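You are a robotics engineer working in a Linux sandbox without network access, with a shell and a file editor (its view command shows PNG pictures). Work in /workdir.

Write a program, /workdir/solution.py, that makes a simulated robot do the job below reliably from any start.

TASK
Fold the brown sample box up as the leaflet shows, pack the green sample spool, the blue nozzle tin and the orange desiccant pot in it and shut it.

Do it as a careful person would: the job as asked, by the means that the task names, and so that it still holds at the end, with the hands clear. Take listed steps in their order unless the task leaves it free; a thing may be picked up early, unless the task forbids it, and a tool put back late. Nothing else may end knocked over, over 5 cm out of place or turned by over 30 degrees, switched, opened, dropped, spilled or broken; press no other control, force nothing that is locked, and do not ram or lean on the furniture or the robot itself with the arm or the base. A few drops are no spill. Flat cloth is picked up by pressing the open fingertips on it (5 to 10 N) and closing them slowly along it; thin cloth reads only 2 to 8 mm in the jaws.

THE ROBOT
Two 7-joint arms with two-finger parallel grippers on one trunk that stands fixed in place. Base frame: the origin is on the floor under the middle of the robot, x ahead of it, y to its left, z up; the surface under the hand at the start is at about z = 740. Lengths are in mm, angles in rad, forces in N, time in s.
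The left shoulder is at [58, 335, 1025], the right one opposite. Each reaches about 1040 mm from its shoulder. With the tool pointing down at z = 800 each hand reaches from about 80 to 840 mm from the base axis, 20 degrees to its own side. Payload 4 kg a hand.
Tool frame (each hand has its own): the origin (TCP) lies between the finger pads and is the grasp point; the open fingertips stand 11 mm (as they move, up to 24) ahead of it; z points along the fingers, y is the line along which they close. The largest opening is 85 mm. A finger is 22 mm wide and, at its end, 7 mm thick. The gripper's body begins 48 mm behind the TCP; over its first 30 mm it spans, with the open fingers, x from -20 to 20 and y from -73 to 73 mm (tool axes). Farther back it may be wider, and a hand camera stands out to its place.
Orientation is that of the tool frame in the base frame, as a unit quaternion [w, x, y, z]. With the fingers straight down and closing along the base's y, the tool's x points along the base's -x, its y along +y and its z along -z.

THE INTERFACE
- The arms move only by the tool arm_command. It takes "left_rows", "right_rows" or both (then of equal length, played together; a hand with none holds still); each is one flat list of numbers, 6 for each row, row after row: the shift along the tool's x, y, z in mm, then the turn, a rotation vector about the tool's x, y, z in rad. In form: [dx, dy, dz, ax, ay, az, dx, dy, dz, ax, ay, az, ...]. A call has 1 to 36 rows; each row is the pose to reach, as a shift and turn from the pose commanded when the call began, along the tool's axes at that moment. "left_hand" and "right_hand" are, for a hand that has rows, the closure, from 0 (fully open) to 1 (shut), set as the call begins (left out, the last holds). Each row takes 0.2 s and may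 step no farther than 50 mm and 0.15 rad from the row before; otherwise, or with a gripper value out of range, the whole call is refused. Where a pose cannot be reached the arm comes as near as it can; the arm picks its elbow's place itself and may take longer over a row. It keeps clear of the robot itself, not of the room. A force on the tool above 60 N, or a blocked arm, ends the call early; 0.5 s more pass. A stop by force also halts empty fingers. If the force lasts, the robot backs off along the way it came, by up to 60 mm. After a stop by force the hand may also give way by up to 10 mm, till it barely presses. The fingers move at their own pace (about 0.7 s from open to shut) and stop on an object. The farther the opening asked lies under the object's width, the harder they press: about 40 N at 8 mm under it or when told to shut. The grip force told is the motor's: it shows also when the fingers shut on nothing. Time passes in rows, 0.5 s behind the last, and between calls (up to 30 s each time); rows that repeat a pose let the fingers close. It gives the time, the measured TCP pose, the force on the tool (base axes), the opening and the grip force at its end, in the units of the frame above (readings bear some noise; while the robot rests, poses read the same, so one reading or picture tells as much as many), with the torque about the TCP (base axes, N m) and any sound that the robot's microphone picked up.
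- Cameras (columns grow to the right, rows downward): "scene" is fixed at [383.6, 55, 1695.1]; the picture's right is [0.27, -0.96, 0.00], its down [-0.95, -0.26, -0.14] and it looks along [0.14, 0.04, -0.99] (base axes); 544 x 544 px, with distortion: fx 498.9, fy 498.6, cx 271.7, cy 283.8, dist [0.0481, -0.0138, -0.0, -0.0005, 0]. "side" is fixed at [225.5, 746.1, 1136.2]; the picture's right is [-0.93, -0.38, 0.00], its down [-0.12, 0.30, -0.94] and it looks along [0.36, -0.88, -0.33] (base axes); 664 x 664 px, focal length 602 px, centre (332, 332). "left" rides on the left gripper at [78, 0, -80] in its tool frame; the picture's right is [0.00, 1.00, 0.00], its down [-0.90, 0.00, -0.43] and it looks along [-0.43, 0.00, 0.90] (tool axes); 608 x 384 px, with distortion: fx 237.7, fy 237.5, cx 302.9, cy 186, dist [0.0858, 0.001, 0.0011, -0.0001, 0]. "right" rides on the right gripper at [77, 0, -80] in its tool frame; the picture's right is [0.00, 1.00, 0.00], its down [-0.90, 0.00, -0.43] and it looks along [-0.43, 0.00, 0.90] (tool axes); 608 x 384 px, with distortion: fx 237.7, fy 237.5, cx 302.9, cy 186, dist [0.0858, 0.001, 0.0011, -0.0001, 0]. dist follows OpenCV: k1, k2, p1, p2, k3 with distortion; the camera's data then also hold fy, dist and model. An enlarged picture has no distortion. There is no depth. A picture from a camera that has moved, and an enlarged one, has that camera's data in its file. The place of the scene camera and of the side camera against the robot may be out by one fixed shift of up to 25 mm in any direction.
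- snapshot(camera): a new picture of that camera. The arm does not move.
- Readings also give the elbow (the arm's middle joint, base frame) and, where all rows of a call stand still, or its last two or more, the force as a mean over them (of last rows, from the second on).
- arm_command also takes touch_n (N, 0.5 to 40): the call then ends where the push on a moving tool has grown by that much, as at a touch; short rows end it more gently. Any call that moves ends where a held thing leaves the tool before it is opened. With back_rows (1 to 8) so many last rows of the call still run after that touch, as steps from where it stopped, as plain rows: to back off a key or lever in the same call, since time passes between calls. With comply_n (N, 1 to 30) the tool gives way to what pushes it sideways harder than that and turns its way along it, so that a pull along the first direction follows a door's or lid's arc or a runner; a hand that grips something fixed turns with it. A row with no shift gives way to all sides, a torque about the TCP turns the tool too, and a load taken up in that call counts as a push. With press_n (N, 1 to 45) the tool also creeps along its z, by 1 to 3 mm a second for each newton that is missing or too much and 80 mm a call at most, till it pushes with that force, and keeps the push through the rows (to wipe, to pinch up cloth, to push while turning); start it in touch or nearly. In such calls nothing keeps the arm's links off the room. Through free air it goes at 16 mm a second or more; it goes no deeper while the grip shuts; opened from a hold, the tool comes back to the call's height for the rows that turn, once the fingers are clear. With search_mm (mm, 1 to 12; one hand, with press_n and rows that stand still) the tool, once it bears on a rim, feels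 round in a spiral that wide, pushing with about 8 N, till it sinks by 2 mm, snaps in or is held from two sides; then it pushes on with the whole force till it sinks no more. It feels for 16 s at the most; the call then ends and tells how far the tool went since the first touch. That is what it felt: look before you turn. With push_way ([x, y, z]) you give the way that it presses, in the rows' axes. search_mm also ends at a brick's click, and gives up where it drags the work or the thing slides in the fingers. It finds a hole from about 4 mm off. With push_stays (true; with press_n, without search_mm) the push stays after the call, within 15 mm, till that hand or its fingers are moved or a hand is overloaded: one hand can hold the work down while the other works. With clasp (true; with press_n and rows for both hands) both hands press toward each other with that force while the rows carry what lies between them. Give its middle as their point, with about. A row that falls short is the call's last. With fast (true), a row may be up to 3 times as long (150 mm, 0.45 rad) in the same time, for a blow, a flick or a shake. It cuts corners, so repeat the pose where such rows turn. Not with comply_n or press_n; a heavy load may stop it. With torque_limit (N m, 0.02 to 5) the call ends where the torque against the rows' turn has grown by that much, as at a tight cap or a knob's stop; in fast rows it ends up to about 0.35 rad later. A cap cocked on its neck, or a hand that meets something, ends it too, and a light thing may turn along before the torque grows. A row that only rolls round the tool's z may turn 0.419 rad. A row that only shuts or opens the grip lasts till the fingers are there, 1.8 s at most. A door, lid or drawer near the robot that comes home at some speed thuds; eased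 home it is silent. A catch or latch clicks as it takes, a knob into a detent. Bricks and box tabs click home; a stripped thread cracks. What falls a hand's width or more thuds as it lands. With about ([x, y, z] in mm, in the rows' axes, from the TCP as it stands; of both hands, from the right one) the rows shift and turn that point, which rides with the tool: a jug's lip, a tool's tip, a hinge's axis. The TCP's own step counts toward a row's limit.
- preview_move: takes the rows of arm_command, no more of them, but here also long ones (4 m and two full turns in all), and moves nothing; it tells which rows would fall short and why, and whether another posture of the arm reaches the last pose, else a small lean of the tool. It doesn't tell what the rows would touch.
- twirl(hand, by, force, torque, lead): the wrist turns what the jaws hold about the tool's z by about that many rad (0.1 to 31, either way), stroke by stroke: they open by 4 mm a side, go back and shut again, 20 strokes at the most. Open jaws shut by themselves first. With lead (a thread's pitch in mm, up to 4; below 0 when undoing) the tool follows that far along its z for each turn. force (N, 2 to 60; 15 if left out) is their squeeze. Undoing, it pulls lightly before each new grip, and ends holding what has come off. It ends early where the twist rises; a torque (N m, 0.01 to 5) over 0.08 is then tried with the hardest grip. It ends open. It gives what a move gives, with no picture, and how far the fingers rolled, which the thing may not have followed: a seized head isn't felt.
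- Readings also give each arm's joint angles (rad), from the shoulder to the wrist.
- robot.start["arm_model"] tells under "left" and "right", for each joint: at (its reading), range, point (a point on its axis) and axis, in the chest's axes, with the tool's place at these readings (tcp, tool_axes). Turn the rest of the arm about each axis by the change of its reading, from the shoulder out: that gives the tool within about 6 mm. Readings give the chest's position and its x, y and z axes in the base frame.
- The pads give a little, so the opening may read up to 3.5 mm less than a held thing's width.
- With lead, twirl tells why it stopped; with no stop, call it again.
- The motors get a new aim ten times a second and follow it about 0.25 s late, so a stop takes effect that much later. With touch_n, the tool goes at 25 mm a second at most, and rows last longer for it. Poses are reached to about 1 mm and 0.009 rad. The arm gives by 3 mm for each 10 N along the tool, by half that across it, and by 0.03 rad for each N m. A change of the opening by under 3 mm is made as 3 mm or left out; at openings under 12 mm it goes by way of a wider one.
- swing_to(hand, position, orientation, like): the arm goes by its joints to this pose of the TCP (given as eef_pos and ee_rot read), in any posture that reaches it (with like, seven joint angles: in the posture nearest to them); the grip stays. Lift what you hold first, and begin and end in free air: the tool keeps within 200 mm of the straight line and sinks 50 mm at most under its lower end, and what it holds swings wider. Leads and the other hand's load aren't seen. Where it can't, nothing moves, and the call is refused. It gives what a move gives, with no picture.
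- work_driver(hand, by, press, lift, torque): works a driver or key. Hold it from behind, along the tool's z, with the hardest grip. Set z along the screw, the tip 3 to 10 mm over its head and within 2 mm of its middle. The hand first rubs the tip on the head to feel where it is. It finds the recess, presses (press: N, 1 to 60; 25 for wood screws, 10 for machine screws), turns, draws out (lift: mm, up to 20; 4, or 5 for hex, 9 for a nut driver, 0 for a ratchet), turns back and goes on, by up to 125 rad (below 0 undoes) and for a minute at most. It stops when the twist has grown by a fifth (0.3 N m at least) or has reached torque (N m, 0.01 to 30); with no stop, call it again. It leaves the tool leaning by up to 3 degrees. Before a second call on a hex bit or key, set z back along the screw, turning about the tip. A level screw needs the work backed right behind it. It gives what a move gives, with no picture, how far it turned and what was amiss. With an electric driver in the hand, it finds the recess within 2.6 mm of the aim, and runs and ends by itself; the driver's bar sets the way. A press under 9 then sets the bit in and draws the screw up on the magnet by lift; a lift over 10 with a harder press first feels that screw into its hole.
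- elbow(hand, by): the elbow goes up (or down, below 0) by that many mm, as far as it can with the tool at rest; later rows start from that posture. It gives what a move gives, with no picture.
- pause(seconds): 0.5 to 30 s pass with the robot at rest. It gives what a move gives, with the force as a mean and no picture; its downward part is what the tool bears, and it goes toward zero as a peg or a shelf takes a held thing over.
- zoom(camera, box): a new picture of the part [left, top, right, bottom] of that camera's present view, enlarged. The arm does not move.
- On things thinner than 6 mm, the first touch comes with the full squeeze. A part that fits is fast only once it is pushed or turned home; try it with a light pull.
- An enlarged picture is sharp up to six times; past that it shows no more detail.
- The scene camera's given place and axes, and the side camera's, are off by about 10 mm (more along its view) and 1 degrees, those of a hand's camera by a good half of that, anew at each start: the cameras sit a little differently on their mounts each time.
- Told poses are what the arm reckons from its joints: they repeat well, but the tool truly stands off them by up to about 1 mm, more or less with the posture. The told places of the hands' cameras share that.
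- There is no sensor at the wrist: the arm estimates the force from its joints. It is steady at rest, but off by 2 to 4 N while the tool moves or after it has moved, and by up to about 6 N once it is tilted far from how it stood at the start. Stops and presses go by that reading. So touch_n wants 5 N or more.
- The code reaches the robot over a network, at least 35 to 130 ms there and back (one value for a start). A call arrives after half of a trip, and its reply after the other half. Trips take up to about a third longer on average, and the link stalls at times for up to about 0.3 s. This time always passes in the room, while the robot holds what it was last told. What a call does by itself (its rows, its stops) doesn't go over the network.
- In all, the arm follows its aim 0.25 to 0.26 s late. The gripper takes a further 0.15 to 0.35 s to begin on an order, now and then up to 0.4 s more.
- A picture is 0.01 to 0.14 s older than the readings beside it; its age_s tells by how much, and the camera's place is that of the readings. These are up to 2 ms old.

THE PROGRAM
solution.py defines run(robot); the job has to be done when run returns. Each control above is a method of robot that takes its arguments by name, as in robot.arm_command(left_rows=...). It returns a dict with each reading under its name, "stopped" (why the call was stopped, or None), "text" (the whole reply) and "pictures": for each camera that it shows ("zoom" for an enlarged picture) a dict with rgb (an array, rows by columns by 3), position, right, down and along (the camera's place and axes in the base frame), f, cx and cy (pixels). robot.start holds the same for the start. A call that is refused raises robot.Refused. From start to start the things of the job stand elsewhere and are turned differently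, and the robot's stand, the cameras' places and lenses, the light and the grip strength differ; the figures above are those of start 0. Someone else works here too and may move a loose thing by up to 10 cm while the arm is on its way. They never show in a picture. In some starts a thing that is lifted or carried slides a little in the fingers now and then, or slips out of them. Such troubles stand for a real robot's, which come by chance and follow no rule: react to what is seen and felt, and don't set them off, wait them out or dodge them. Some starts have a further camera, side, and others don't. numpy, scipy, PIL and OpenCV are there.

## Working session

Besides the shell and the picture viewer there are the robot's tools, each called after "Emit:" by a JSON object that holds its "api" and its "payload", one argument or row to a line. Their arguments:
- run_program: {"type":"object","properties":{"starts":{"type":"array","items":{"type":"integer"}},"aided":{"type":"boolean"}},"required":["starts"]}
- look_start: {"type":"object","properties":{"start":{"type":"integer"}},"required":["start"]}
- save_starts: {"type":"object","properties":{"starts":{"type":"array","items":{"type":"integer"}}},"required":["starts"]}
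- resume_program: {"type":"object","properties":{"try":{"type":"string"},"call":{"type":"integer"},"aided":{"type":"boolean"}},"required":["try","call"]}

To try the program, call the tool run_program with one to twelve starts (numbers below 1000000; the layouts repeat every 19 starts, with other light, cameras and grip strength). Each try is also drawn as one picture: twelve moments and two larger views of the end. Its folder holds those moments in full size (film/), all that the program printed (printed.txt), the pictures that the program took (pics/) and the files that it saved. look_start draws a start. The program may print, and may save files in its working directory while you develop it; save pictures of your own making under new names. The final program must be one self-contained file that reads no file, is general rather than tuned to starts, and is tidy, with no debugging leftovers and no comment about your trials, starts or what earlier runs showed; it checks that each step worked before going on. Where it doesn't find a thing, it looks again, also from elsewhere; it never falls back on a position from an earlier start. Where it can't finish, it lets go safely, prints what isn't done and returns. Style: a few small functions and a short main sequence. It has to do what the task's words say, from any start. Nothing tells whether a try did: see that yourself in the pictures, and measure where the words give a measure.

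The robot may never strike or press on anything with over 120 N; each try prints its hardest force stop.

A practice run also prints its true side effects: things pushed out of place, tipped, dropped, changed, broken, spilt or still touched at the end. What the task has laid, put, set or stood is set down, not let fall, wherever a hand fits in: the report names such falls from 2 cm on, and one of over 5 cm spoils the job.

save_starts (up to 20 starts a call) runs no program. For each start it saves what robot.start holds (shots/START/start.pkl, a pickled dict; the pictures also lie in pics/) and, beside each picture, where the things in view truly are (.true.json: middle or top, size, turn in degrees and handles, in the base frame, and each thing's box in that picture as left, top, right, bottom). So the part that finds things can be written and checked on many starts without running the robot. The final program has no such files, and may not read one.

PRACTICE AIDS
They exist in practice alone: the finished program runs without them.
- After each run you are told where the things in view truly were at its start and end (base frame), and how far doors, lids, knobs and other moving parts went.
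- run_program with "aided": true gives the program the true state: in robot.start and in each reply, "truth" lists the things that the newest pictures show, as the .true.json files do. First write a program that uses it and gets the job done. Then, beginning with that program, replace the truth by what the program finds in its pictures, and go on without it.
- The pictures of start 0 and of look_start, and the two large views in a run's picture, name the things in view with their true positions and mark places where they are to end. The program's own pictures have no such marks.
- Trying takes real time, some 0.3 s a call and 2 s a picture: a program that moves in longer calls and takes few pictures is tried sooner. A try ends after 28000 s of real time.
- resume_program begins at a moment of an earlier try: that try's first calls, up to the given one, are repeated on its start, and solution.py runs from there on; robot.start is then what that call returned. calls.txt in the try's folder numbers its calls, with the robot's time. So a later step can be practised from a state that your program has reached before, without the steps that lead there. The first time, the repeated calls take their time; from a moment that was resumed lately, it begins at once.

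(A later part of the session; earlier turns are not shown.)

View /tmp/a.png

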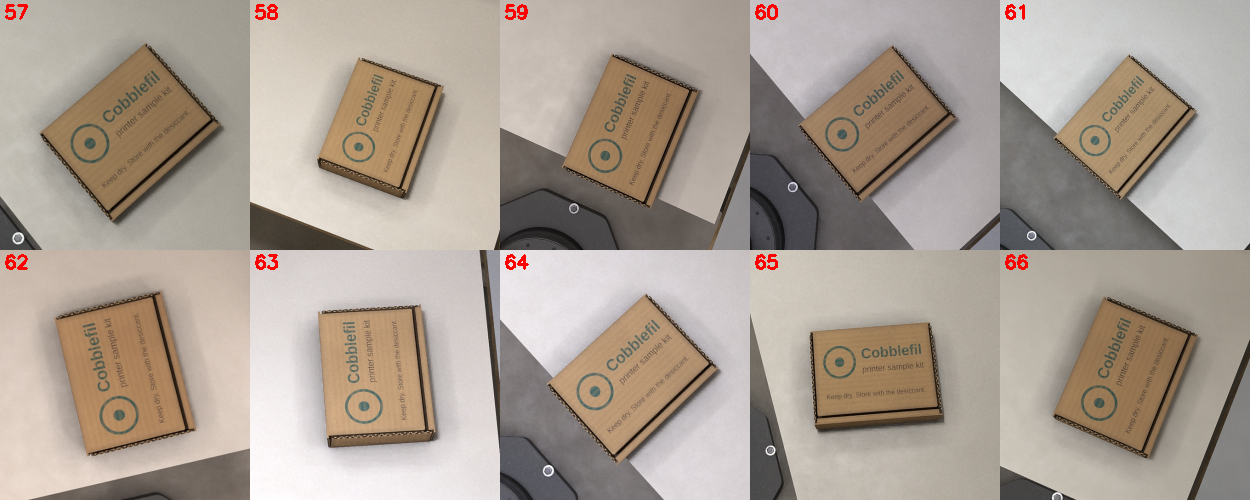

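Emit:
{"api": "run_program", "payload": {
  "starts": [67,68,69,70,71,72,73,74,75]
}}

```text
start 67: the program ran to its end; ended at 690 s after 375 calls; force stops 0; side effects: none; picture: runs/115_start67/film.png
truly, at the start (base frame, mm): brown sample box middle [417.0, 4.0, 741.0], turned -88.0 degrees; green sample spool middle [490.0, 235.0, 752.0], turned 70.0 degrees; brown sample box inside top [419.0, 4.0, 743.0], turned -88.0 degrees; blue nozzle tin middle [339.0, -200.0, 750.0], turned 106.0 degrees; orange desiccant pot middle [449.0, -205.0, 754.0], turned -25.0 degrees; brown sample box left back ear middle [502.0, 119.0, 741.0], turned to 0.0 degrees (shut 90.0, open 0.0); brown sample box left lid wing middle [590.0, 112.0, 741.0], turned to 0.0 degrees (shut 90.0, open 0.0); brown sample box left side middle [413.0, 116.0, 741.0], turned to 0.0 degrees (shut 90.0, open 0.0); brown sample box back wall middle [507.0, 7.0, 741.0], turned to -0.0 degrees (shut 90.0, open 0.0); brown sample box lid middle [591.0, 10.0, 741.0], turned to -0.0 degrees (shut 90.0, open 0.0); brown sample box lid flap middle [671.0, 13.0, 741.0], turned to 0.0 degrees (shut 90.0, open 0.0); brown sample box left front ear middle [322.0, 113.0, 741.0], turned to -0.0 degrees (shut 90.0, open 0.0); brown sample box right back ear middle [510.0, -105.0, 741.0], turned to 0.0 degrees (shut 90.0, open 0.0); brown sample box right lid wing middle [597.0, -92.0, 741.0], turned to 0.0 degrees (shut 90.0, open 0.0); brown sample box right side middle [421.0, -108.0, 741.0], turned to 0.0 degrees (shut 90.0, open 0.0); brown sample box front wall middle [327.0, 1.0, 741.0], turned to -0.0 degrees (shut 90.0, open 0.0)
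truly, at the end (base frame, mm): brown sample box middle [488.0, -39.0, 741.0], turned 0.0 degrees; green sample spool middle [440.0, -27.0, 755.0], turned 137.0 degrees; brown sample box inside top [488.0, -37.0, 743.0], turned 0.0 degrees; blue nozzle tin middle [537.0, -34.0, 753.0], turned 90.0 degrees; orange desiccant pot middle [494.0, -18.0, 757.0], turned 64.0 degrees; yellow cloth middle [512.0, 529.0, 758.0], its own corners [[441.0, 600.0, 743.0], [511.0, 522.0, 743.0], [637.0, 484.0, 743.0], [444.0, 516.0, 743.0]], 25% lying open; planet carrier middle [569.0, -546.0, 758.0], turned -81.0 degrees; brown sample box left front ear middle [422.0, -105.0, 762.0], turned to 89.5 degrees (shut 90.0, open 0.0); brown sample box wall top middle [488.0, -105.0, 782.0], turned to 91.7 degrees (shut 90.0, open 0.0); brown sample box front wall middle [488.0, -108.0, 762.0], turned to 89.3 degrees (shut 90.0, open 0.0); ring gear middle [529.0, -672.0, 754.0], turned -108.0 degrees; brown sample box inner wall middle [488.0, -101.0, 762.0], turned to 87.3 degrees (shut 90.0, open 0.0); brown sample box lid flap middle [488.0, -97.0, 761.0], turned to 84.3 degrees (shut 90.0, open 0.0); brown sample box right front ear middle [553.0, -105.0, 762.0], turned to 89.5 degrees (shut 90.0, open 0.0); brown sample box left side middle [396.0, -39.0, 762.0], turned to 90.1 degrees (shut 90.0, open 0.0); brown sample box left lid wing middle [401.0, -34.0, 765.0], turned to 90.2 degrees (shut 90.0, open 0.0)
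truly, parts that move: brown sample box left back ear turns from 90 (shut) to 0 (open) degrees: 0 at the start, -58.6 to 151.7 on the way, 89.3 at the end; brown sample box left lid wing turns from 90 (shut) to 0 (open) degrees: 0 at the start, -0.1 to 156.6 on the way, 90.2 at the end; brown sample box left side turns from 90 (shut) to 0 (open) degrees: 0 at the start, 0 to 154.5 on the way, 90.1 at the end; brown sample box back wall turns from 90 (shut) to 0 (open) degrees: -0 at the start, -0.3 to 90.7 on the way, 87.1 at the end; brown sample box lid turns from 90 (shut) to 0 (open) degrees: -0 at the start, -11.5 to 95.1 on the way, 95.1 at the end; brown sample box lid flap turns from 90 (shut) to 0 (open) degrees: 0 at the start, 0 to 103.2 on the way, 84.3 at the end; brown sample box left front ear turns from 90 (shut) to 0 (open) degrees: -0 at the start, -58.7 to 152.6 on the way, 89.5 at the end; brown sample box right back ear turns from 90 (shut) to 0 (open) degrees: 0 at the start, -61.9 to 151.5 on the way, 89.3 at the end
Pack: stopped in row 6 (left hand): the held thing left the tool; the commanded pose is now the measured one
The box is folded, packed and shut.

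start 68: the program ran to its end; ended at 645 s after 352 calls; force stops 0; side effects: none; picture: runs/115_start68/film.png
truly, at the start (base frame, mm): brown sample box middle [530.0, -15.0, 741.0], turned -107.0 degrees; green sample spool middle [443.0, 282.0, 752.0], turned -112.0 degrees; brown sample box inside top [532.0, -15.0, 743.0], turned -107.0 degrees; blue nozzle tin middle [447.0, -209.0, 750.0], turned 177.0 degrees; orange desiccant pot middle [569.0, -226.0, 754.0], turned 66.0 degrees; brown sample box right side middle [497.0, -122.0, 741.0], turned to 0.0 degrees (shut 90.0, open 0.0); brown sample box right back ear middle [583.0, -148.0, 741.0], turned to 0.0 degrees (shut 90.0, open 0.0); brown sample box right front ear middle [410.0, -95.0, 741.0], turned to -0.0 degrees (shut 90.0, open 0.0); brown sample box right lid wing middle [670.0, -164.0, 741.0], turned to 0.0 degrees (shut 90.0, open 0.0); brown sample box left front ear middle [475.0, 119.0, 741.0], turned to -0.0 degrees (shut 90.0, open 0.0); brown sample box back wall middle [616.0, -41.0, 741.0], turned to -0.0 degrees (shut 90.0, open 0.0); brown sample box wall top middle [421.0, 18.0, 741.0], turned to -0.0 degrees (shut 90.0, open 0.0); brown sample box inner wall middle [399.0, 25.0, 741.0], turned to 0.0 degrees (shut 90.0, open 0.0); brown sample box front wall middle [444.0, 11.0, 741.0], turned to -0.0 degrees (shut 90.0, open 0.0); brown sample box left side middle [563.0, 93.0, 741.0], turned to 0.0 degrees (shut 90.0, open 0.0); brown sample box lid middle [697.0, -66.0, 741.0], turned to 0.0 degrees (shut 90.0, open 0.0)
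truly, at the end (base frame, mm): brown sample box middle [491.0, -42.0, 741.0], turned 1.0 degrees; green sample spool middle [445.0, -31.0, 755.0], turned -53.0 degrees; brown sample box inside top [491.0, -41.0, 743.0], turned 1.0 degrees; blue nozzle tin middle [544.0, -37.0, 753.0], turned -90.0 degrees; orange desiccant pot middle [499.0, -21.0, 757.0], turned 170.0 degrees; brown sample box left front ear middle [426.0, -109.0, 762.0], turned to 89.5 degrees (shut 90.0, open 0.0); yellow cloth middle [612.0, 529.0, 758.0], its own corners [[541.0, 600.0, 743.0], [611.0, 522.0, 743.0], [737.0, 484.0, 743.0], [544.0, 516.0, 743.0]], 25% lying open; brown sample box wall top middle [492.0, -108.0, 782.0], turned to 91.4 degrees (shut 90.0, open 0.0); brown sample box front wall middle [492.0, -112.0, 762.0], turned to 89.3 degrees (shut 90.0, open 0.0); brown sample box inner wall middle [492.0, -105.0, 762.0], turned to 87.6 degrees (shut 90.0, open 0.0); brown sample box lid flap middle [492.0, -100.0, 760.0], turned to 83.7 degrees (shut 90.0, open 0.0); brown sample box right front ear middle [558.0, -107.0, 762.0], turned to 89.5 degrees (shut 90.0, open 0.0); brown sample box left side middle [400.0, -44.0, 762.0], turned to 89.8 degrees (shut 90.0, open 0.0); brown sample box left lid wing middle [404.0, -38.0, 764.0], turned to 90.1 degrees (shut 90.0, open 0.0); brown sample box lid middle [491.0, -35.0, 779.0], turned to 95.7 degrees (shut 90.0, open 0.0); brown sample box left back ear middle [422.0, 23.0, 762.0], turned to 89.3 degrees (shut 90.0, open 0.0)
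truly, parts that move: brown sample box right side turns from 90 (shut) to 0 (open) degrees: 0 at the start, 0 to 153.4 on the way, 90.2 at the end; brown sample box right back ear turns from 90 (shut) to 0 (open) degrees: 0 at the start, -55.1 to 150.2 on the way, 89.3 at the end; brown sample box right front ear turns from 90 (shut) to 0 (open) degrees: -0 at the start, -55.1 to 148.3 on the way, 89.5 at the end; brown sample box right lid wing turns from 90 (shut) to 0 (open) degrees: 0 at the start, 0 to 167.5 on the way, 98.2 at the end; brown sample box left front ear turns from 90 (shut) to 0 (open) degrees: -0 at the start, -55.6 to 143.8 on the way, 89.5 at the end; brown sample box back wall turns from 90 (shut) to 0 (open) degrees: -0 at the start, -0.4 to 90.7 on the way, 87.2 at the end; brown sample box wall top turns from 90 (shut) to 0 (open) degrees: -0 at the start, -0 to 96.5 on the way, 91.4 at the end; brown sample box inner wall turns from 90 (shut) to 0 (open) degrees: 0 at the start, 0 to 107.9 on the way, 87.6 at the end
The box is folded, packed and shut.

start 69: the program ran to its end; ended at 639 s after 346 calls; force stops 0; side effects: none; picture: runs/115_start69/film.png
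truly, at the start (base frame, mm): brown sample box middle [520.0, 80.0, 741.0], turned -94.0 degrees; green sample spool middle [473.0, 338.0, 752.0], turned -23.0 degrees; brown sample box inside top [521.0, 80.0, 743.0], turned -94.0 degrees; blue nozzle tin middle [523.0, -150.0, 750.0], turned -20.0 degrees; orange desiccant pot middle [645.0, -144.0, 754.0], turned -12.0 degrees; brown sample box left side middle [528.0, 192.0, 741.0], turned to 0.0 degrees (shut 90.0, open 0.0); brown sample box left front ear middle [437.0, 198.0, 741.0], turned to -0.0 degrees (shut 90.0, open 0.0); brown sample box left back ear middle [617.0, 185.0, 741.0], turned to 0.0 degrees (shut 90.0, open 0.0); brown sample box front wall middle [430.0, 86.0, 741.0], turned to -0.0 degrees (shut 90.0, open 0.0); brown sample box wall top middle [406.0, 88.0, 741.0], turned to -0.0 degrees (shut 90.0, open 0.0); brown sample box inner wall middle [383.0, 90.0, 741.0], turned to -0.0 degrees (shut 90.0, open 0.0); brown sample box right side middle [511.0, -32.0, 741.0], turned to 0.0 degrees (shut 90.0, open 0.0); brown sample box back wall middle [609.0, 73.0, 741.0], turned to -0.0 degrees (shut 90.0, open 0.0); brown sample box right back ear middle [600.0, -38.0, 741.0], turned to 0.0 degrees (shut 90.0, open 0.0); brown sample box right front ear middle [420.0, -25.0, 741.0], turned to -0.0 degrees (shut 90.0, open 0.0); brown sample box left lid wing middle [704.0, 169.0, 741.0], turned to 0.0 degrees (shut 90.0, open 0.0)
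truly, at the end (base frame, mm): brown sample box middle [487.0, -45.0, 741.0], turned 1.0 degrees; green sample spool middle [440.0, -32.0, 755.0], turned 66.0 degrees; brown sample box inside top [487.0, -43.0, 743.0], turned 1.0 degrees; blue nozzle tin middle [538.0, -37.0, 753.0], turned 90.0 degrees; orange desiccant pot middle [497.0, -22.0, 757.0], turned 93.0 degrees; brown sample box left front ear middle [422.0, -111.0, 762.0], turned to 89.5 degrees (shut 90.0, open 0.0); brown sample box wall top middle [488.0, -111.0, 782.0], turned to 91.8 degrees (shut 90.0, open 0.0); brown sample box front wall middle [488.0, -114.0, 762.0], turned to 89.3 degrees (shut 90.0, open 0.0); brown sample box inner wall middle [488.0, -107.0, 762.0], turned to 87.3 degrees (shut 90.0, open 0.0); brown sample box lid flap middle [488.0, -102.0, 763.0], turned to 84.9 degrees (shut 90.0, open 0.0); brown sample box right front ear middle [554.0, -110.0, 762.0], turned to 89.5 degrees (shut 90.0, open 0.0); brown sample box left side middle [395.0, -46.0, 762.0], turned to 89.9 degrees (shut 90.0, open 0.0); brown sample box left lid wing middle [400.0, -41.0, 765.0], turned to 90.7 degrees (shut 90.0, open 0.0); yellow cloth middle [662.0, 579.0, 758.0], its own corners [[591.0, 650.0, 743.0], [661.0, 572.0, 743.0], [787.0, 534.0, 743.0], [594.0, 566.0, 743.0]], 25% lying open; brown sample box lid middle [487.0, -37.0, 781.0], turned to 94.5 degrees (shut 90.0, open 0.0); ring gear middle [679.0, -622.0, 754.0], turned -108.0 degrees
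truly, parts that move: brown sample box left side turns from 90 (shut) to 0 (open) degrees: 0 at the start, 0 to 154.5 on the way, 89.9 at the end; brown sample box left front ear turns from 90 (shut) to 0 (open) degrees: -0 at the start, -58.6 to 144.7 on the way, 89.5 at the end; brown sample box left back ear turns from 90 (shut) to 0 (open) degrees: 0 at the start, -58.6 to 144 on the way, 89.3 at the end; brown sample box front wall turns from 90 (shut) to 0 (open) degrees: -0 at the start, -0.1 to 90.7 on the way, 89.3 at the end; brown sample box wall top turns from 90 (shut) to 0 (open) degrees: -0 at the start, -0.8 to 98.3 on the way, 91.8 at the end; brown sample box inner wall turns from 90 (shut) to 0 (open) degrees: -0 at the start, -1.3 to 108.8 on the way, 87.3 at the end; brown sample box right side turns from 90 (shut) to 0 (open) degrees: 0 at the start, 0 to 152.7 on the way, 90.2 at the end; brown sample box back wall turns from 90 (shut) to 0 (open) degrees: -0 at the start, -0.3 to 90.7 on the way, 86.9 at the end
The box is folded, packed and shut.

start 70: the program ran to its end; ended at 671 s after 394 calls; force stops 0; side effects: none; picture: runs/115_start70/film.png
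truly, at the start (base frame, mm): brown sample box middle [610.0, 81.0, 741.0], turned 90.0 degrees; green sample spool middle [614.0, 297.0, 752.0], turned -156.0 degrees; brown sample box inside top [609.0, 81.0, 743.0], turned 90.0 degrees; blue nozzle tin middle [452.0, -97.0, 750.0], turned -45.0 degrees; orange desiccant pot middle [634.0, -102.0, 754.0], turned 87.0 degrees; brown sample box left back ear middle [521.0, -31.0, 741.0], turned to 0.0 degrees (shut 90.0, open 0.0); brown sample box left side middle [610.0, -31.0, 741.0], turned to 0.0 degrees (shut 90.0, open 0.0); brown sample box left lid wing middle [433.0, -21.0, 741.0], turned to 0.0 degrees (shut 90.0, open 0.0); brown sample box right lid wing middle [434.0, 184.0, 741.0], turned to 0.0 degrees (shut 90.0, open 0.0); brown sample box right back ear middle [522.0, 193.0, 741.0], turned to 0.0 degrees (shut 90.0, open 0.0); brown sample box lid middle [436.0, 82.0, 741.0], turned to -0.0 degrees (shut 90.0, open 0.0); brown sample box lid flap middle [356.0, 82.0, 741.0], turned to -0.0 degrees (shut 90.0, open 0.0); brown sample box left front ear middle [701.0, -32.0, 741.0], turned to -0.0 degrees (shut 90.0, open 0.0); brown sample box back wall middle [521.0, 81.0, 741.0], turned to -0.0 degrees (shut 90.0, open 0.0); brown sample box right side middle [611.0, 193.0, 741.0], turned to 0.0 degrees (shut 90.0, open 0.0); brown sample box front wall middle [700.0, 80.0, 741.0], turned to -0.0 degrees (shut 90.0, open 0.0)
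truly, at the end (base frame, mm): brown sample box middle [488.0, -41.0, 741.0], turned 1.0 degrees; green sample spool middle [439.0, -32.0, 755.0], turned 115.0 degrees; brown sample box inside top [488.0, -39.0, 743.0], turned 1.0 degrees; blue nozzle tin middle [536.0, -33.0, 753.0], turned -89.0 degrees; orange desiccant pot middle [493.0, -19.0, 757.0], turned -17.0 degrees; brown sample box left front ear middle [423.0, -108.0, 762.0], turned to 89.5 degrees (shut 90.0, open 0.0); brown sample box wall top middle [489.0, -107.0, 783.0], turned to 89.5 degrees (shut 90.0, open 0.0); brown sample box front wall middle [489.0, -111.0, 762.0], turned to 89.3 degrees (shut 90.0, open 0.0); ring gear middle [629.0, -572.0, 754.0], turned -108.0 degrees; brown sample box inner wall middle [489.0, -103.0, 762.0], turned to 89.5 degrees (shut 90.0, open 0.0); brown sample box lid flap middle [489.0, -99.0, 765.0], turned to 85.6 degrees (shut 90.0, open 0.0); planet carrier middle [669.0, -446.0, 758.0], turned -81.0 degrees; brown sample box right front ear middle [555.0, -106.0, 762.0], turned to 89.5 degrees (shut 90.0, open 0.0); yellow cloth middle [612.0, 629.0, 758.0], its own corners [[541.0, 700.0, 743.0], [611.0, 622.0, 743.0], [737.0, 584.0, 743.0], [544.0, 616.0, 743.0]], 25% lying open; brown sample box left side middle [396.0, -43.0, 762.0], turned to 89.5 degrees (shut 90.0, open 0.0); brown sample box left lid wing middle [401.0, -38.0, 766.0], turned to 90.1 degrees (shut 90.0, open 0.0)
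truly, parts that move: brown sample box left back ear turns from 90 (shut) to 0 (open) degrees: 0 at the start, -52.1 to 148.8 on the way, 89.3 at the end; brown sample box left side turns from 90 (shut) to 0 (open) degrees: 0 at the start, 0 to 152.6 on the way, 89.5 at the end; brown sample box left lid wing turns from 90 (shut) to 0 (open) degrees: 0 at the start, 0 to 159.8 on the way, 90.1 at the end; brown sample box right lid wing turns from 90 (shut) to 0 (open) degrees: 0 at the start, 0 to 164.3 on the way, 96.3 at the end; brown sample box right back ear turns from 90 (shut) to 0 (open) degrees: 0 at the start, -55.6 to 145.8 on the way, 89.3 at the end; brown sample box lid turns from 90 (shut) to 0 (open) degrees: -0 at the start, -0.8 to 93.8 on the way, 93.8 at the end; brown sample box lid flap turns from 90 (shut) to 0 (open) degrees: -0 at the start, -0 to 102.7 on the way, 85.6 at the end; brown sample box left front ear turns from 90 (shut) to 0 (open) degrees: -0 at the start, -52.1 to 151.9 on the way, 89.5 at the end
The box is folded, packed and shut.

start 71: the program ran to its end; ended at 735 s after 403 calls; force stops 0; side effects: none; picture: runs/115_start71/film.png
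truly, at the start (base frame, mm): brown sample box middle [509.0, 13.0, 741.0], turned -95.0 degrees; green sample spool middle [618.0, 219.0, 752.0], turned 55.0 degrees; brown sample box inside top [511.0, 13.0, 743.0], turned -95.0 degrees; blue nozzle tin middle [605.0, -210.0, 750.0], turned 27.0 degrees; orange desiccant pot middle [648.0, -140.0, 754.0], turned 178.0 degrees; brown sample box left side middle [519.0, 125.0, 741.0], turned to 0.0 degrees (shut 90.0, open 0.0); brown sample box left front ear middle [428.0, 133.0, 741.0], turned to -0.0 degrees (shut 90.0, open 0.0); brown sample box left back ear middle [608.0, 117.0, 741.0], turned to 0.0 degrees (shut 90.0, open 0.0); brown sample box right side middle [499.0, -98.0, 741.0], turned to 0.0 degrees (shut 90.0, open 0.0); brown sample box right back ear middle [588.0, -106.0, 741.0], turned to 0.0 degrees (shut 90.0, open 0.0); brown sample box right front ear middle [408.0, -90.0, 741.0], turned to -0.0 degrees (shut 90.0, open 0.0); brown sample box front wall middle [420.0, 21.0, 741.0], turned to -0.0 degrees (shut 90.0, open 0.0); brown sample box back wall middle [598.0, 5.0, 741.0], turned to -0.0 degrees (shut 90.0, open 0.0); brown sample box wall top middle [396.0, 24.0, 741.0], turned to -0.0 degrees (shut 90.0, open 0.0); brown sample box left lid wing middle [694.0, 99.0, 741.0], turned to 0.0 degrees (shut 90.0, open 0.0); brown sample box inner wall middle [372.0, 26.0, 741.0], turned to -0.0 degrees (shut 90.0, open 0.0)
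truly, at the end (base frame, mm): brown sample box middle [494.0, -41.0, 741.0], turned 0.0 degrees; green sample spool middle [450.0, -31.0, 755.0], turned 158.0 degrees; brown sample box inside top [494.0, -40.0, 743.0], turned 0.0 degrees; blue nozzle tin middle [543.0, -37.0, 753.0], turned 89.0 degrees; orange desiccant pot middle [497.0, -20.0, 757.0], turned -94.0 degrees; brown sample box left front ear middle [428.0, -107.0, 762.0], turned to 89.5 degrees (shut 90.0, open 0.0); yellow cloth middle [612.0, 529.0, 758.0], its own corners [[541.0, 600.0, 743.0], [611.0, 522.0, 743.0], [737.0, 484.0, 743.0], [544.0, 516.0, 743.0]], 25% lying open; brown sample box wall top middle [494.0, -108.0, 782.0], turned to 91.6 degrees (shut 90.0, open 0.0); brown sample box front wall middle [494.0, -111.0, 762.0], turned to 89.3 degrees (shut 90.0, open 0.0); brown sample box inner wall middle [494.0, -104.0, 762.0], turned to 87.4 degrees (shut 90.0, open 0.0); brown sample box lid flap middle [494.0, -99.0, 764.0], turned to 85.5 degrees (shut 90.0, open 0.0); brown sample box right front ear middle [560.0, -108.0, 762.0], turned to 89.5 degrees (shut 90.0, open 0.0); planet carrier middle [669.0, -546.0, 758.0], turned -81.0 degrees; brown sample box left side middle [402.0, -41.0, 762.0], turned to 89.8 degrees (shut 90.0, open 0.0); brown sample box left lid wing middle [407.0, -37.0, 766.0], turned to 90.0 degrees (shut 90.0, open 0.0); ring gear middle [629.0, -672.0, 754.0], turned -108.0 degrees
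truly, parts that move: brown sample box left side turns from 90 (shut) to 0 (open) degrees: 0 at the start, 0 to 151.4 on the way, 89.8 at the end; brown sample box left front ear turns from 90 (shut) to 0 (open) degrees: -0 at the start, -48 to 144.1 on the way, 89.5 at the end; brown sample box left back ear turns from 90 (shut) to 0 (open) degrees: 0 at the start, -47.9 to 145.5 on the way, 89.3 at the end; brown sample box right side turns from 90 (shut) to 0 (open) degrees: 0 at the start, 0 to 152.7 on the way, 90.3 at the end; brown sample box right back ear turns from 90 (shut) to 0 (open) degrees: 0 at the start, -52.5 to 150.9 on the way, 89.3 at the end; brown sample box right front ear turns from 90 (shut) to 0 (open) degrees: -0 at the start, -52.5 to 146.4 on the way, 89.5 at the end; brown sample box front wall turns from 90 (shut) to 0 (open) degrees: -0 at the start, -0.1 to 90.8 on the way, 89.3 at the end; brown sample box back wall turns from 90 (shut) to 0 (open) degrees: -0 at the start, -0.5 to 90.7 on the way, 87 at the end
Wing: the edge slips off the fingers
The box is folded, packed and shut.

start 72: the program ran to its end; ended at 635 s after 342 calls; force stops 0; side effects: none; picture: runs/115_start72/film.png
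truly, at the start (base frame, mm): brown sample box middle [565.0, 90.0, 741.0], turned -135.0 degrees; green sample spool middle [474.0, 269.0, 752.0], turned 9.0 degrees; brown sample box inside top [566.0, 89.0, 743.0], turned -135.0 degrees; blue nozzle tin middle [711.0, -202.0, 750.0], turned 46.0 degrees; orange desiccant pot middle [520.0, -159.0, 754.0], turned 2.0 degrees; brown sample box inner wall middle [468.0, 187.0, 741.0], turned to 0.0 degrees (shut 90.0, open 0.0); brown sample box wall top middle [485.0, 170.0, 741.0], turned to -0.0 degrees (shut 90.0, open 0.0); brown sample box left front ear middle [580.0, 234.0, 741.0], turned to -0.0 degrees (shut 90.0, open 0.0); brown sample box front wall middle [502.0, 153.0, 741.0], turned to -0.0 degrees (shut 90.0, open 0.0); brown sample box left side middle [645.0, 169.0, 741.0], turned to 0.0 degrees (shut 90.0, open 0.0); brown sample box right front ear middle [421.0, 76.0, 741.0], turned to -0.0 degrees (shut 90.0, open 0.0); brown sample box right side middle [486.0, 11.0, 741.0], turned to 0.0 degrees (shut 90.0, open 0.0); brown sample box right back ear middle [549.0, -52.0, 741.0], turned to 0.0 degrees (shut 90.0, open 0.0); brown sample box left back ear middle [707.0, 106.0, 741.0], turned to 0.0 degrees (shut 90.0, open 0.0); brown sample box back wall middle [629.0, 26.0, 741.0], turned to -0.0 degrees (shut 90.0, open 0.0); brown sample box right lid wing middle [618.0, -108.0, 741.0], turned to 0.0 degrees (shut 90.0, open 0.0)
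truly, at the end (base frame, mm): brown sample box middle [491.0, -39.0, 741.0], turned -1.0 degrees; green sample spool middle [446.0, -21.0, 755.0], turned -159.0 degrees; brown sample box inside top [491.0, -37.0, 743.0], turned -1.0 degrees; blue nozzle tin middle [542.0, -26.0, 753.0], turned -91.0 degrees; orange desiccant pot middle [501.0, -9.0, 757.0], turned 134.0 degrees; brown sample box left front ear middle [424.0, -104.0, 762.0], turned to 89.5 degrees (shut 90.0, open 0.0); brown sample box wall top middle [490.0, -105.0, 783.0], turned to 90.0 degrees (shut 90.0, open 0.0); brown sample box front wall middle [490.0, -108.0, 762.0], turned to 89.3 degrees (shut 90.0, open 0.0); brown sample box inner wall middle [490.0, -101.0, 762.0], turned to 89.0 degrees (shut 90.0, open 0.0); brown sample box lid flap middle [490.0, -96.0, 765.0], turned to 85.9 degrees (shut 90.0, open 0.0); yellow cloth middle [662.0, 529.0, 758.0], its own corners [[591.0, 600.0, 743.0], [661.0, 522.0, 743.0], [787.0, 484.0, 743.0], [594.0, 516.0, 743.0]], 25% lying open; brown sample box right front ear middle [556.0, -105.0, 762.0], turned to 89.5 degrees (shut 90.0, open 0.0); brown sample box left side middle [399.0, -38.0, 762.0], turned to 89.2 degrees (shut 90.0, open 0.0); brown sample box left lid wing middle [404.0, -33.0, 767.0], turned to 89.9 degrees (shut 90.0, open 0.0); brown sample box left back ear middle [423.0, 28.0, 762.0], turned to 89.3 degrees (shut 90.0, open 0.0); brown sample box lid middle [491.0, -31.0, 782.0], turned to 93.5 degrees (shut 90.0, open 0.0)
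truly, parts that move: brown sample box inner wall turns from 90 (shut) to 0 (open) degrees: 0 at the start, 0 to 109 on the way, 89 at the end; brown sample box wall top turns from 90 (shut) to 0 (open) degrees: -0 at the start, -0 to 93.1 on the way, 90 at the end; brown sample box left front ear turns from 90 (shut) to 0 (open) degrees: -0 at the start, -52.5 to 150.9 on the way, 89.5 at the end; brown sample box front wall turns from 90 (shut) to 0 (open) degrees: -0 at the start, -0.2 to 90.7 on the way, 89.3 at the end; brown sample box left side turns from 90 (shut) to 0 (open) degrees: 0 at the start, 0 to 152.8 on the way, 89.2 at the end; brown sample box right front ear turns from 90 (shut) to 0 (open) degrees: -0 at the start, -48.6 to 145.1 on the way, 89.5 at the end; brown sample box right side turns from 90 (shut) to 0 (open) degrees: 0 at the start, 0 to 151.6 on the way, 90.3 at the end; brown sample box right back ear turns from 90 (shut) to 0 (open) degrees: 0 at the start, -48.5 to 145.3 on the way, 89.3 at the end
Seat: the box has been moved
Seat: the box has been moved
Seat: the box has been moved
Seat: the box has been moved
Stopped, as the step Seat  keeps failing. Not done: .

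start 73: the program ran to its end; ended at 642 s after 376 calls; force stops 0; side effects: none; picture: runs/115_start73/film.png
truly, at the start (base frame, mm): brown sample box middle [452.0, -24.0, 741.0], turned 71.0 degrees; green sample spool middle [558.0, 200.0, 752.0], turned -115.0 degrees; brown sample box inside top [450.0, -23.0, 743.0], turned 71.0 degrees; blue nozzle tin middle [317.0, -205.0, 750.0], turned -99.0 degrees; orange desiccant pot middle [594.0, -218.0, 754.0], turned -19.0 degrees; brown sample box right side middle [489.0, 82.0, 741.0], turned to 0.0 degrees (shut 90.0, open 0.0); brown sample box right front ear middle [575.0, 52.0, 741.0], turned to -0.0 degrees (shut 90.0, open 0.0); brown sample box right back ear middle [405.0, 112.0, 741.0], turned to 0.0 degrees (shut 90.0, open 0.0); brown sample box front wall middle [537.0, -53.0, 741.0], turned to -0.0 degrees (shut 90.0, open 0.0); brown sample box wall top middle [559.0, -61.0, 741.0], turned to -0.0 degrees (shut 90.0, open 0.0); brown sample box inner wall middle [581.0, -69.0, 741.0], turned to -0.0 degrees (shut 90.0, open 0.0); brown sample box back wall middle [367.0, 6.0, 741.0], turned to -0.0 degrees (shut 90.0, open 0.0); brown sample box right lid wing middle [319.0, 132.0, 741.0], turned to 0.0 degrees (shut 90.0, open 0.0); brown sample box left front ear middle [501.0, -160.0, 741.0], turned to -0.0 degrees (shut 90.0, open 0.0); brown sample box left side middle [415.0, -129.0, 741.0], turned to 0.0 degrees (shut 90.0, open 0.0); brown sample box lid middle [288.0, 34.0, 741.0], turned to -0.0 degrees (shut 90.0, open 0.0)
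truly, at the end (base frame, mm): brown sample box middle [464.0, -44.0, 741.0], turned 0.0 degrees; green sample spool middle [417.0, -34.0, 755.0], turned 170.0 degrees; brown sample box inside top [464.0, -42.0, 743.0], turned 0.0 degrees; blue nozzle tin middle [513.0, -37.0, 753.0], turned 90.0 degrees; orange desiccant pot middle [469.0, -23.0, 757.0], turned -109.0 degrees; yellow cloth middle [512.0, 529.0, 758.0], its own corners [[441.0, 600.0, 743.0], [511.0, 522.0, 743.0], [637.0, 484.0, 743.0], [444.0, 516.0, 743.0]], 25% lying open; planet carrier middle [569.0, -546.0, 758.0], turned -81.0 degrees; brown sample box left front ear middle [398.0, -110.0, 762.0], turned to 89.5 degrees (shut 90.0, open 0.0); brown sample box wall top middle [464.0, -110.0, 783.0], turned to 88.6 degrees (shut 90.0, open 0.0); brown sample box front wall middle [464.0, -114.0, 762.0], turned to 89.3 degrees (shut 90.0, open 0.0); brown sample box inner wall middle [464.0, -106.0, 763.0], turned to 90.4 degrees (shut 90.0, open 0.0); brown sample box lid flap middle [464.0, -102.0, 765.0], turned to 85.8 degrees (shut 90.0, open 0.0); ring gear middle [529.0, -672.0, 754.0], turned -108.0 degrees; brown sample box right front ear middle [529.0, -110.0, 762.0], turned to 89.5 degrees (shut 90.0, open 0.0); brown sample box left side middle [372.0, -44.0, 762.0], turned to 89.7 degrees (shut 90.0, open 0.0); brown sample box left lid wing middle [377.0, -40.0, 767.0], turned to 90.1 degrees (shut 90.0, open 0.0)
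truly, parts that move: brown sample box right side turns from 90 (shut) to 0 (open) degrees: 0 at the start, 0 to 153.4 on the way, 90.3 at the end; brown sample box right front ear turns from 90 (shut) to 0 (open) degrees: -0 at the start, -55 to 143.7 on the way, 89.5 at the end; brown sample box right back ear turns from 90 (shut) to 0 (open) degrees: 0 at the start, -55 to 145.3 on the way, 89.3 at the end; brown sample box front wall turns from 90 (shut) to 0 (open) degrees: -0 at the start, -0.2 to 90.7 on the way, 89.3 at the end; brown sample box wall top turns from 90 (shut) to 0 (open) degrees: -0 at the start, -0 to 97.8 on the way, 88.6 at the end; brown sample box inner wall turns from 90 (shut) to 0 (open) degrees: -0 at the start, -0 to 109.2 on the way, 90.4 at the end; brown sample box back wall turns from 90 (shut) to 0 (open) degrees: -0 at the start, -0.5 to 90.7 on the way, 86.9 at the end; brown sample box right lid wing turns from 90 (shut) to 0 (open) degrees: 0 at the start, 0 to 161.4 on the way, 94.8 at the end
The box is folded, packed and shut.

start 74: the program ran to its end; ended at 681 s after 379 calls; force stops 0; side effects: none; picture: runs/115_start74/film.png
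truly, at the start (base frame, mm): brown sample box middle [584.0, 142.0, 741.0], turned -89.0 degrees; green sample spool middle [589.0, 333.0, 752.0], turned 142.0 degrees; brown sample box inside top [586.0, 142.0, 743.0], turned -89.0 degrees; blue nozzle tin middle [570.0, -69.0, 750.0], turned 164.0 degrees; orange desiccant pot middle [666.0, -74.0, 754.0], turned -5.0 degrees; brown sample box left front ear middle [491.0, 252.0, 741.0], turned to -0.0 degrees (shut 90.0, open 0.0); brown sample box left side middle [582.0, 254.0, 741.0], turned to 0.0 degrees (shut 90.0, open 0.0); brown sample box left back ear middle [672.0, 255.0, 741.0], turned to 0.0 degrees (shut 90.0, open 0.0); brown sample box front wall middle [494.0, 140.0, 741.0], turned to -0.0 degrees (shut 90.0, open 0.0); brown sample box wall top middle [470.0, 140.0, 741.0], turned to -0.0 degrees (shut 90.0, open 0.0); brown sample box inner wall middle [447.0, 140.0, 741.0], turned to 0.0 degrees (shut 90.0, open 0.0); brown sample box right front ear middle [494.0, 29.0, 741.0], turned to -0.0 degrees (shut 90.0, open 0.0); brown sample box back wall middle [674.0, 143.0, 741.0], turned to -0.0 degrees (shut 90.0, open 0.0); brown sample box left lid wing middle [759.0, 247.0, 741.0], turned to 0.0 degrees (shut 90.0, open 0.0); brown sample box right side middle [586.0, 30.0, 741.0], turned to 0.0 degrees (shut 90.0, open 0.0); yellow cloth middle [663.0, 629.0, 758.0], its own corners [[591.0, 699.0, 743.0], [661.0, 622.0, 743.0], [788.0, 584.0, 743.0], [594.0, 616.0, 743.0]], 25% lying open
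truly, at the end (base frame, mm): brown sample box middle [489.0, -50.0, 741.0], turned 1.0 degrees; green sample spool middle [445.0, -42.0, 755.0], turned -127.0 degrees; brown sample box inside top [489.0, -49.0, 743.0], turned 1.0 degrees; blue nozzle tin middle [541.0, -45.0, 753.0], turned -90.0 degrees; orange desiccant pot middle [494.0, -30.0, 757.0], turned -156.0 degrees; brown sample box left front ear middle [425.0, -118.0, 762.0], turned to 89.5 degrees (shut 90.0, open 0.0); brown sample box wall top middle [491.0, -116.0, 783.0], turned to 85.7 degrees (shut 90.0, open 0.0); brown sample box front wall middle [491.0, -120.0, 762.0], turned to 89.3 degrees (shut 90.0, open 0.0); brown sample box inner wall middle [491.0, -113.0, 763.0], turned to 93.3 degrees (shut 90.0, open 0.0); brown sample box lid flap middle [490.0, -108.0, 764.0], turned to 85.5 degrees (shut 90.0, open 0.0); brown sample box left side middle [398.0, -53.0, 762.0], turned to 89.8 degrees (shut 90.0, open 0.0); brown sample box right front ear middle [556.0, -115.0, 762.0], turned to 89.5 degrees (shut 90.0, open 0.0); brown sample box left lid wing middle [402.0, -48.0, 766.0], turned to 90.3 degrees (shut 90.0, open 0.0); ring gear middle [679.0, -572.0, 754.0], turned -108.0 degrees; brown sample box lid middle [489.0, -43.0, 781.0], turned to 93.9 degrees (shut 90.0, open 0.0); planet carrier middle [719.0, -446.0, 758.0], turned -81.0 degrees
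truly, parts that move: brown sample box left front ear turns from 90 (shut) to 0 (open) degrees: -0 at the start, -58.6 to 144.3 on the way, 89.5 at the end; brown sample box left side turns from 90 (shut) to 0 (open) degrees: 0 at the start, 0 to 154.5 on the way, 89.8 at the end; brown sample box left back ear turns from 90 (shut) to 0 (open) degrees: 0 at the start, -58.5 to 145.8 on the way, 89.3 at the end; brown sample box front wall turns from 90 (shut) to 0 (open) degrees: -0 at the start, -0.1 to 90.7 on the way, 89.3 at the end; brown sample box wall top turns from 90 (shut) to 0 (open) degrees: -0 at the start, -0.1 to 98.2 on the way, 85.7 at the end; brown sample box inner wall turns from 90 (shut) to 0 (open) degrees: 0 at the start, -0.1 to 109.3 on the way, 93.3 at the end; brown sample box right front ear turns from 90 (shut) to 0 (open) degrees: -0 at the start, -56.5 to 143.6 on the way, 89.5 at the end; brown sample box back wall turns from 90 (shut) to 0 (open) degrees: -0 at the start, -0.6 to 90.7 on the way, 87 at the end
Pack: the orange desiccant pot has been moved
The box is folded, packed and shut.

start 75: the program ran to its end; ended at 657 s after 358 calls; force stops 0; side effects: none; picture: runs/115_start75/film.png
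truly, at the start (base frame, mm): brown sample box middle [546.0, 101.0, 741.0], turned -88.0 degrees; green sample spool middle [656.0, 259.0, 752.0], turned -142.0 degrees; brown sample box inside top [548.0, 102.0, 743.0], turned -88.0 degrees; blue nozzle tin middle [453.0, -133.0, 750.0], turned -108.0 degrees; orange desiccant pot middle [558.0, -108.0, 754.0], turned 159.0 degrees; brown sample box left side middle [542.0, 214.0, 741.0], turned to 0.0 degrees (shut 90.0, open 0.0); brown sample box left front ear middle [451.0, 211.0, 741.0], turned to -0.0 degrees (shut 90.0, open 0.0); brown sample box left back ear middle [631.0, 216.0, 741.0], turned to 0.0 degrees (shut 90.0, open 0.0); brown sample box front wall middle [456.0, 99.0, 741.0], turned to -0.0 degrees (shut 90.0, open 0.0); brown sample box back wall middle [636.0, 104.0, 741.0], turned to -0.0 degrees (shut 90.0, open 0.0); brown sample box wall top middle [432.0, 98.0, 741.0], turned to -0.0 degrees (shut 90.0, open 0.0); brown sample box left lid wing middle [719.0, 209.0, 741.0], turned to 0.0 degrees (shut 90.0, open 0.0); brown sample box inner wall middle [409.0, 97.0, 741.0], turned to 0.0 degrees (shut 90.0, open 0.0); brown sample box right front ear middle [458.0, -13.0, 741.0], turned to -0.0 degrees (shut 90.0, open 0.0); brown sample box lid middle [720.0, 107.0, 741.0], turned to -0.0 degrees (shut 90.0, open 0.0); brown sample box right side middle [549.0, -11.0, 741.0], turned to 0.0 degrees (shut 90.0, open 0.0)
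truly, at the end (base frame, mm): brown sample box middle [490.0, -44.0, 741.0], turned 1.0 degrees; green sample spool middle [448.0, -33.0, 755.0], turned -53.0 degrees; brown sample box inside top [490.0, -43.0, 743.0], turned 1.0 degrees; blue nozzle tin middle [546.0, -37.0, 753.0], turned 92.0 degrees; orange desiccant pot middle [496.0, -22.0, 757.0], turned -112.0 degrees; brown sample box left front ear middle [425.0, -111.0, 762.0], turned to 89.5 degrees (shut 90.0, open 0.0); brown sample box wall top middle [491.0, -110.0, 782.0], turned to 91.4 degrees (shut 90.0, open 0.0); brown sample box front wall middle [491.0, -114.0, 762.0], turned to 89.3 degrees (shut 90.0, open 0.0); brown sample box inner wall middle [491.0, -106.0, 762.0], turned to 87.6 degrees (shut 90.0, open 0.0); yellow cloth middle [612.0, 579.0, 758.0], its own corners [[541.0, 650.0, 743.0], [611.0, 572.0, 743.0], [737.0, 534.0, 743.0], [544.0, 566.0, 743.0]], 25% lying open; brown sample box lid flap middle [491.0, -102.0, 764.0], turned to 85.5 degrees (shut 90.0, open 0.0); brown sample box right front ear middle [557.0, -110.0, 762.0], turned to 89.5 degrees (shut 90.0, open 0.0); brown sample box left side middle [399.0, -45.0, 762.0], turned to 89.8 degrees (shut 90.0, open 0.0); brown sample box left lid wing middle [403.0, -40.0, 766.0], turned to 89.1 degrees (shut 90.0, open 0.0); brown sample box lid middle [490.0, -37.0, 782.0], turned to 93.8 degrees (shut 90.0, open 0.0); brown sample box left back ear middle [421.0, 21.0, 762.0], turned to 89.3 degrees (shut 90.0, open 0.0)
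truly, parts that move: brown sample box left side turns from 90 (shut) to 0 (open) degrees: 0 at the start, 0 to 154.1 on the way, 89.8 at the end; brown sample box left front ear turns from 90 (shut) to 0 (open) degrees: -0 at the start, -57.5 to 144.8 on the way, 89.5 at the end; brown sample box left back ear turns from 90 (shut) to 0 (open) degrees: 0 at the start, -57.4 to 145 on the way, 89.3 at the end; brown sample box front wall turns from 90 (shut) to 0 (open) degrees: -0 at the start, -0.2 to 90.7 on the way, 89.3 at the end; brown sample box back wall turns from 90 (shut) to 0 (open) degrees: -0 at the start, -0.3 to 90.7 on the way, 87 at the end; brown sample box wall top turns from 90 (shut) to 0 (open) degrees: -0 at the start, -0.3 to 98.1 on the way, 91.4 at the end; brown sample box left lid wing turns from 90 (shut) to 0 (open) degrees: 0 at the start, 0 to 157.7 on the way, 89.1 at the end; brown sample box inner wall turns from 90 (shut) to 0 (open) degrees: 0 at the start, -0.9 to 109.1 on the way, 87.6 at the end
The box is folded, packed and shut.
```

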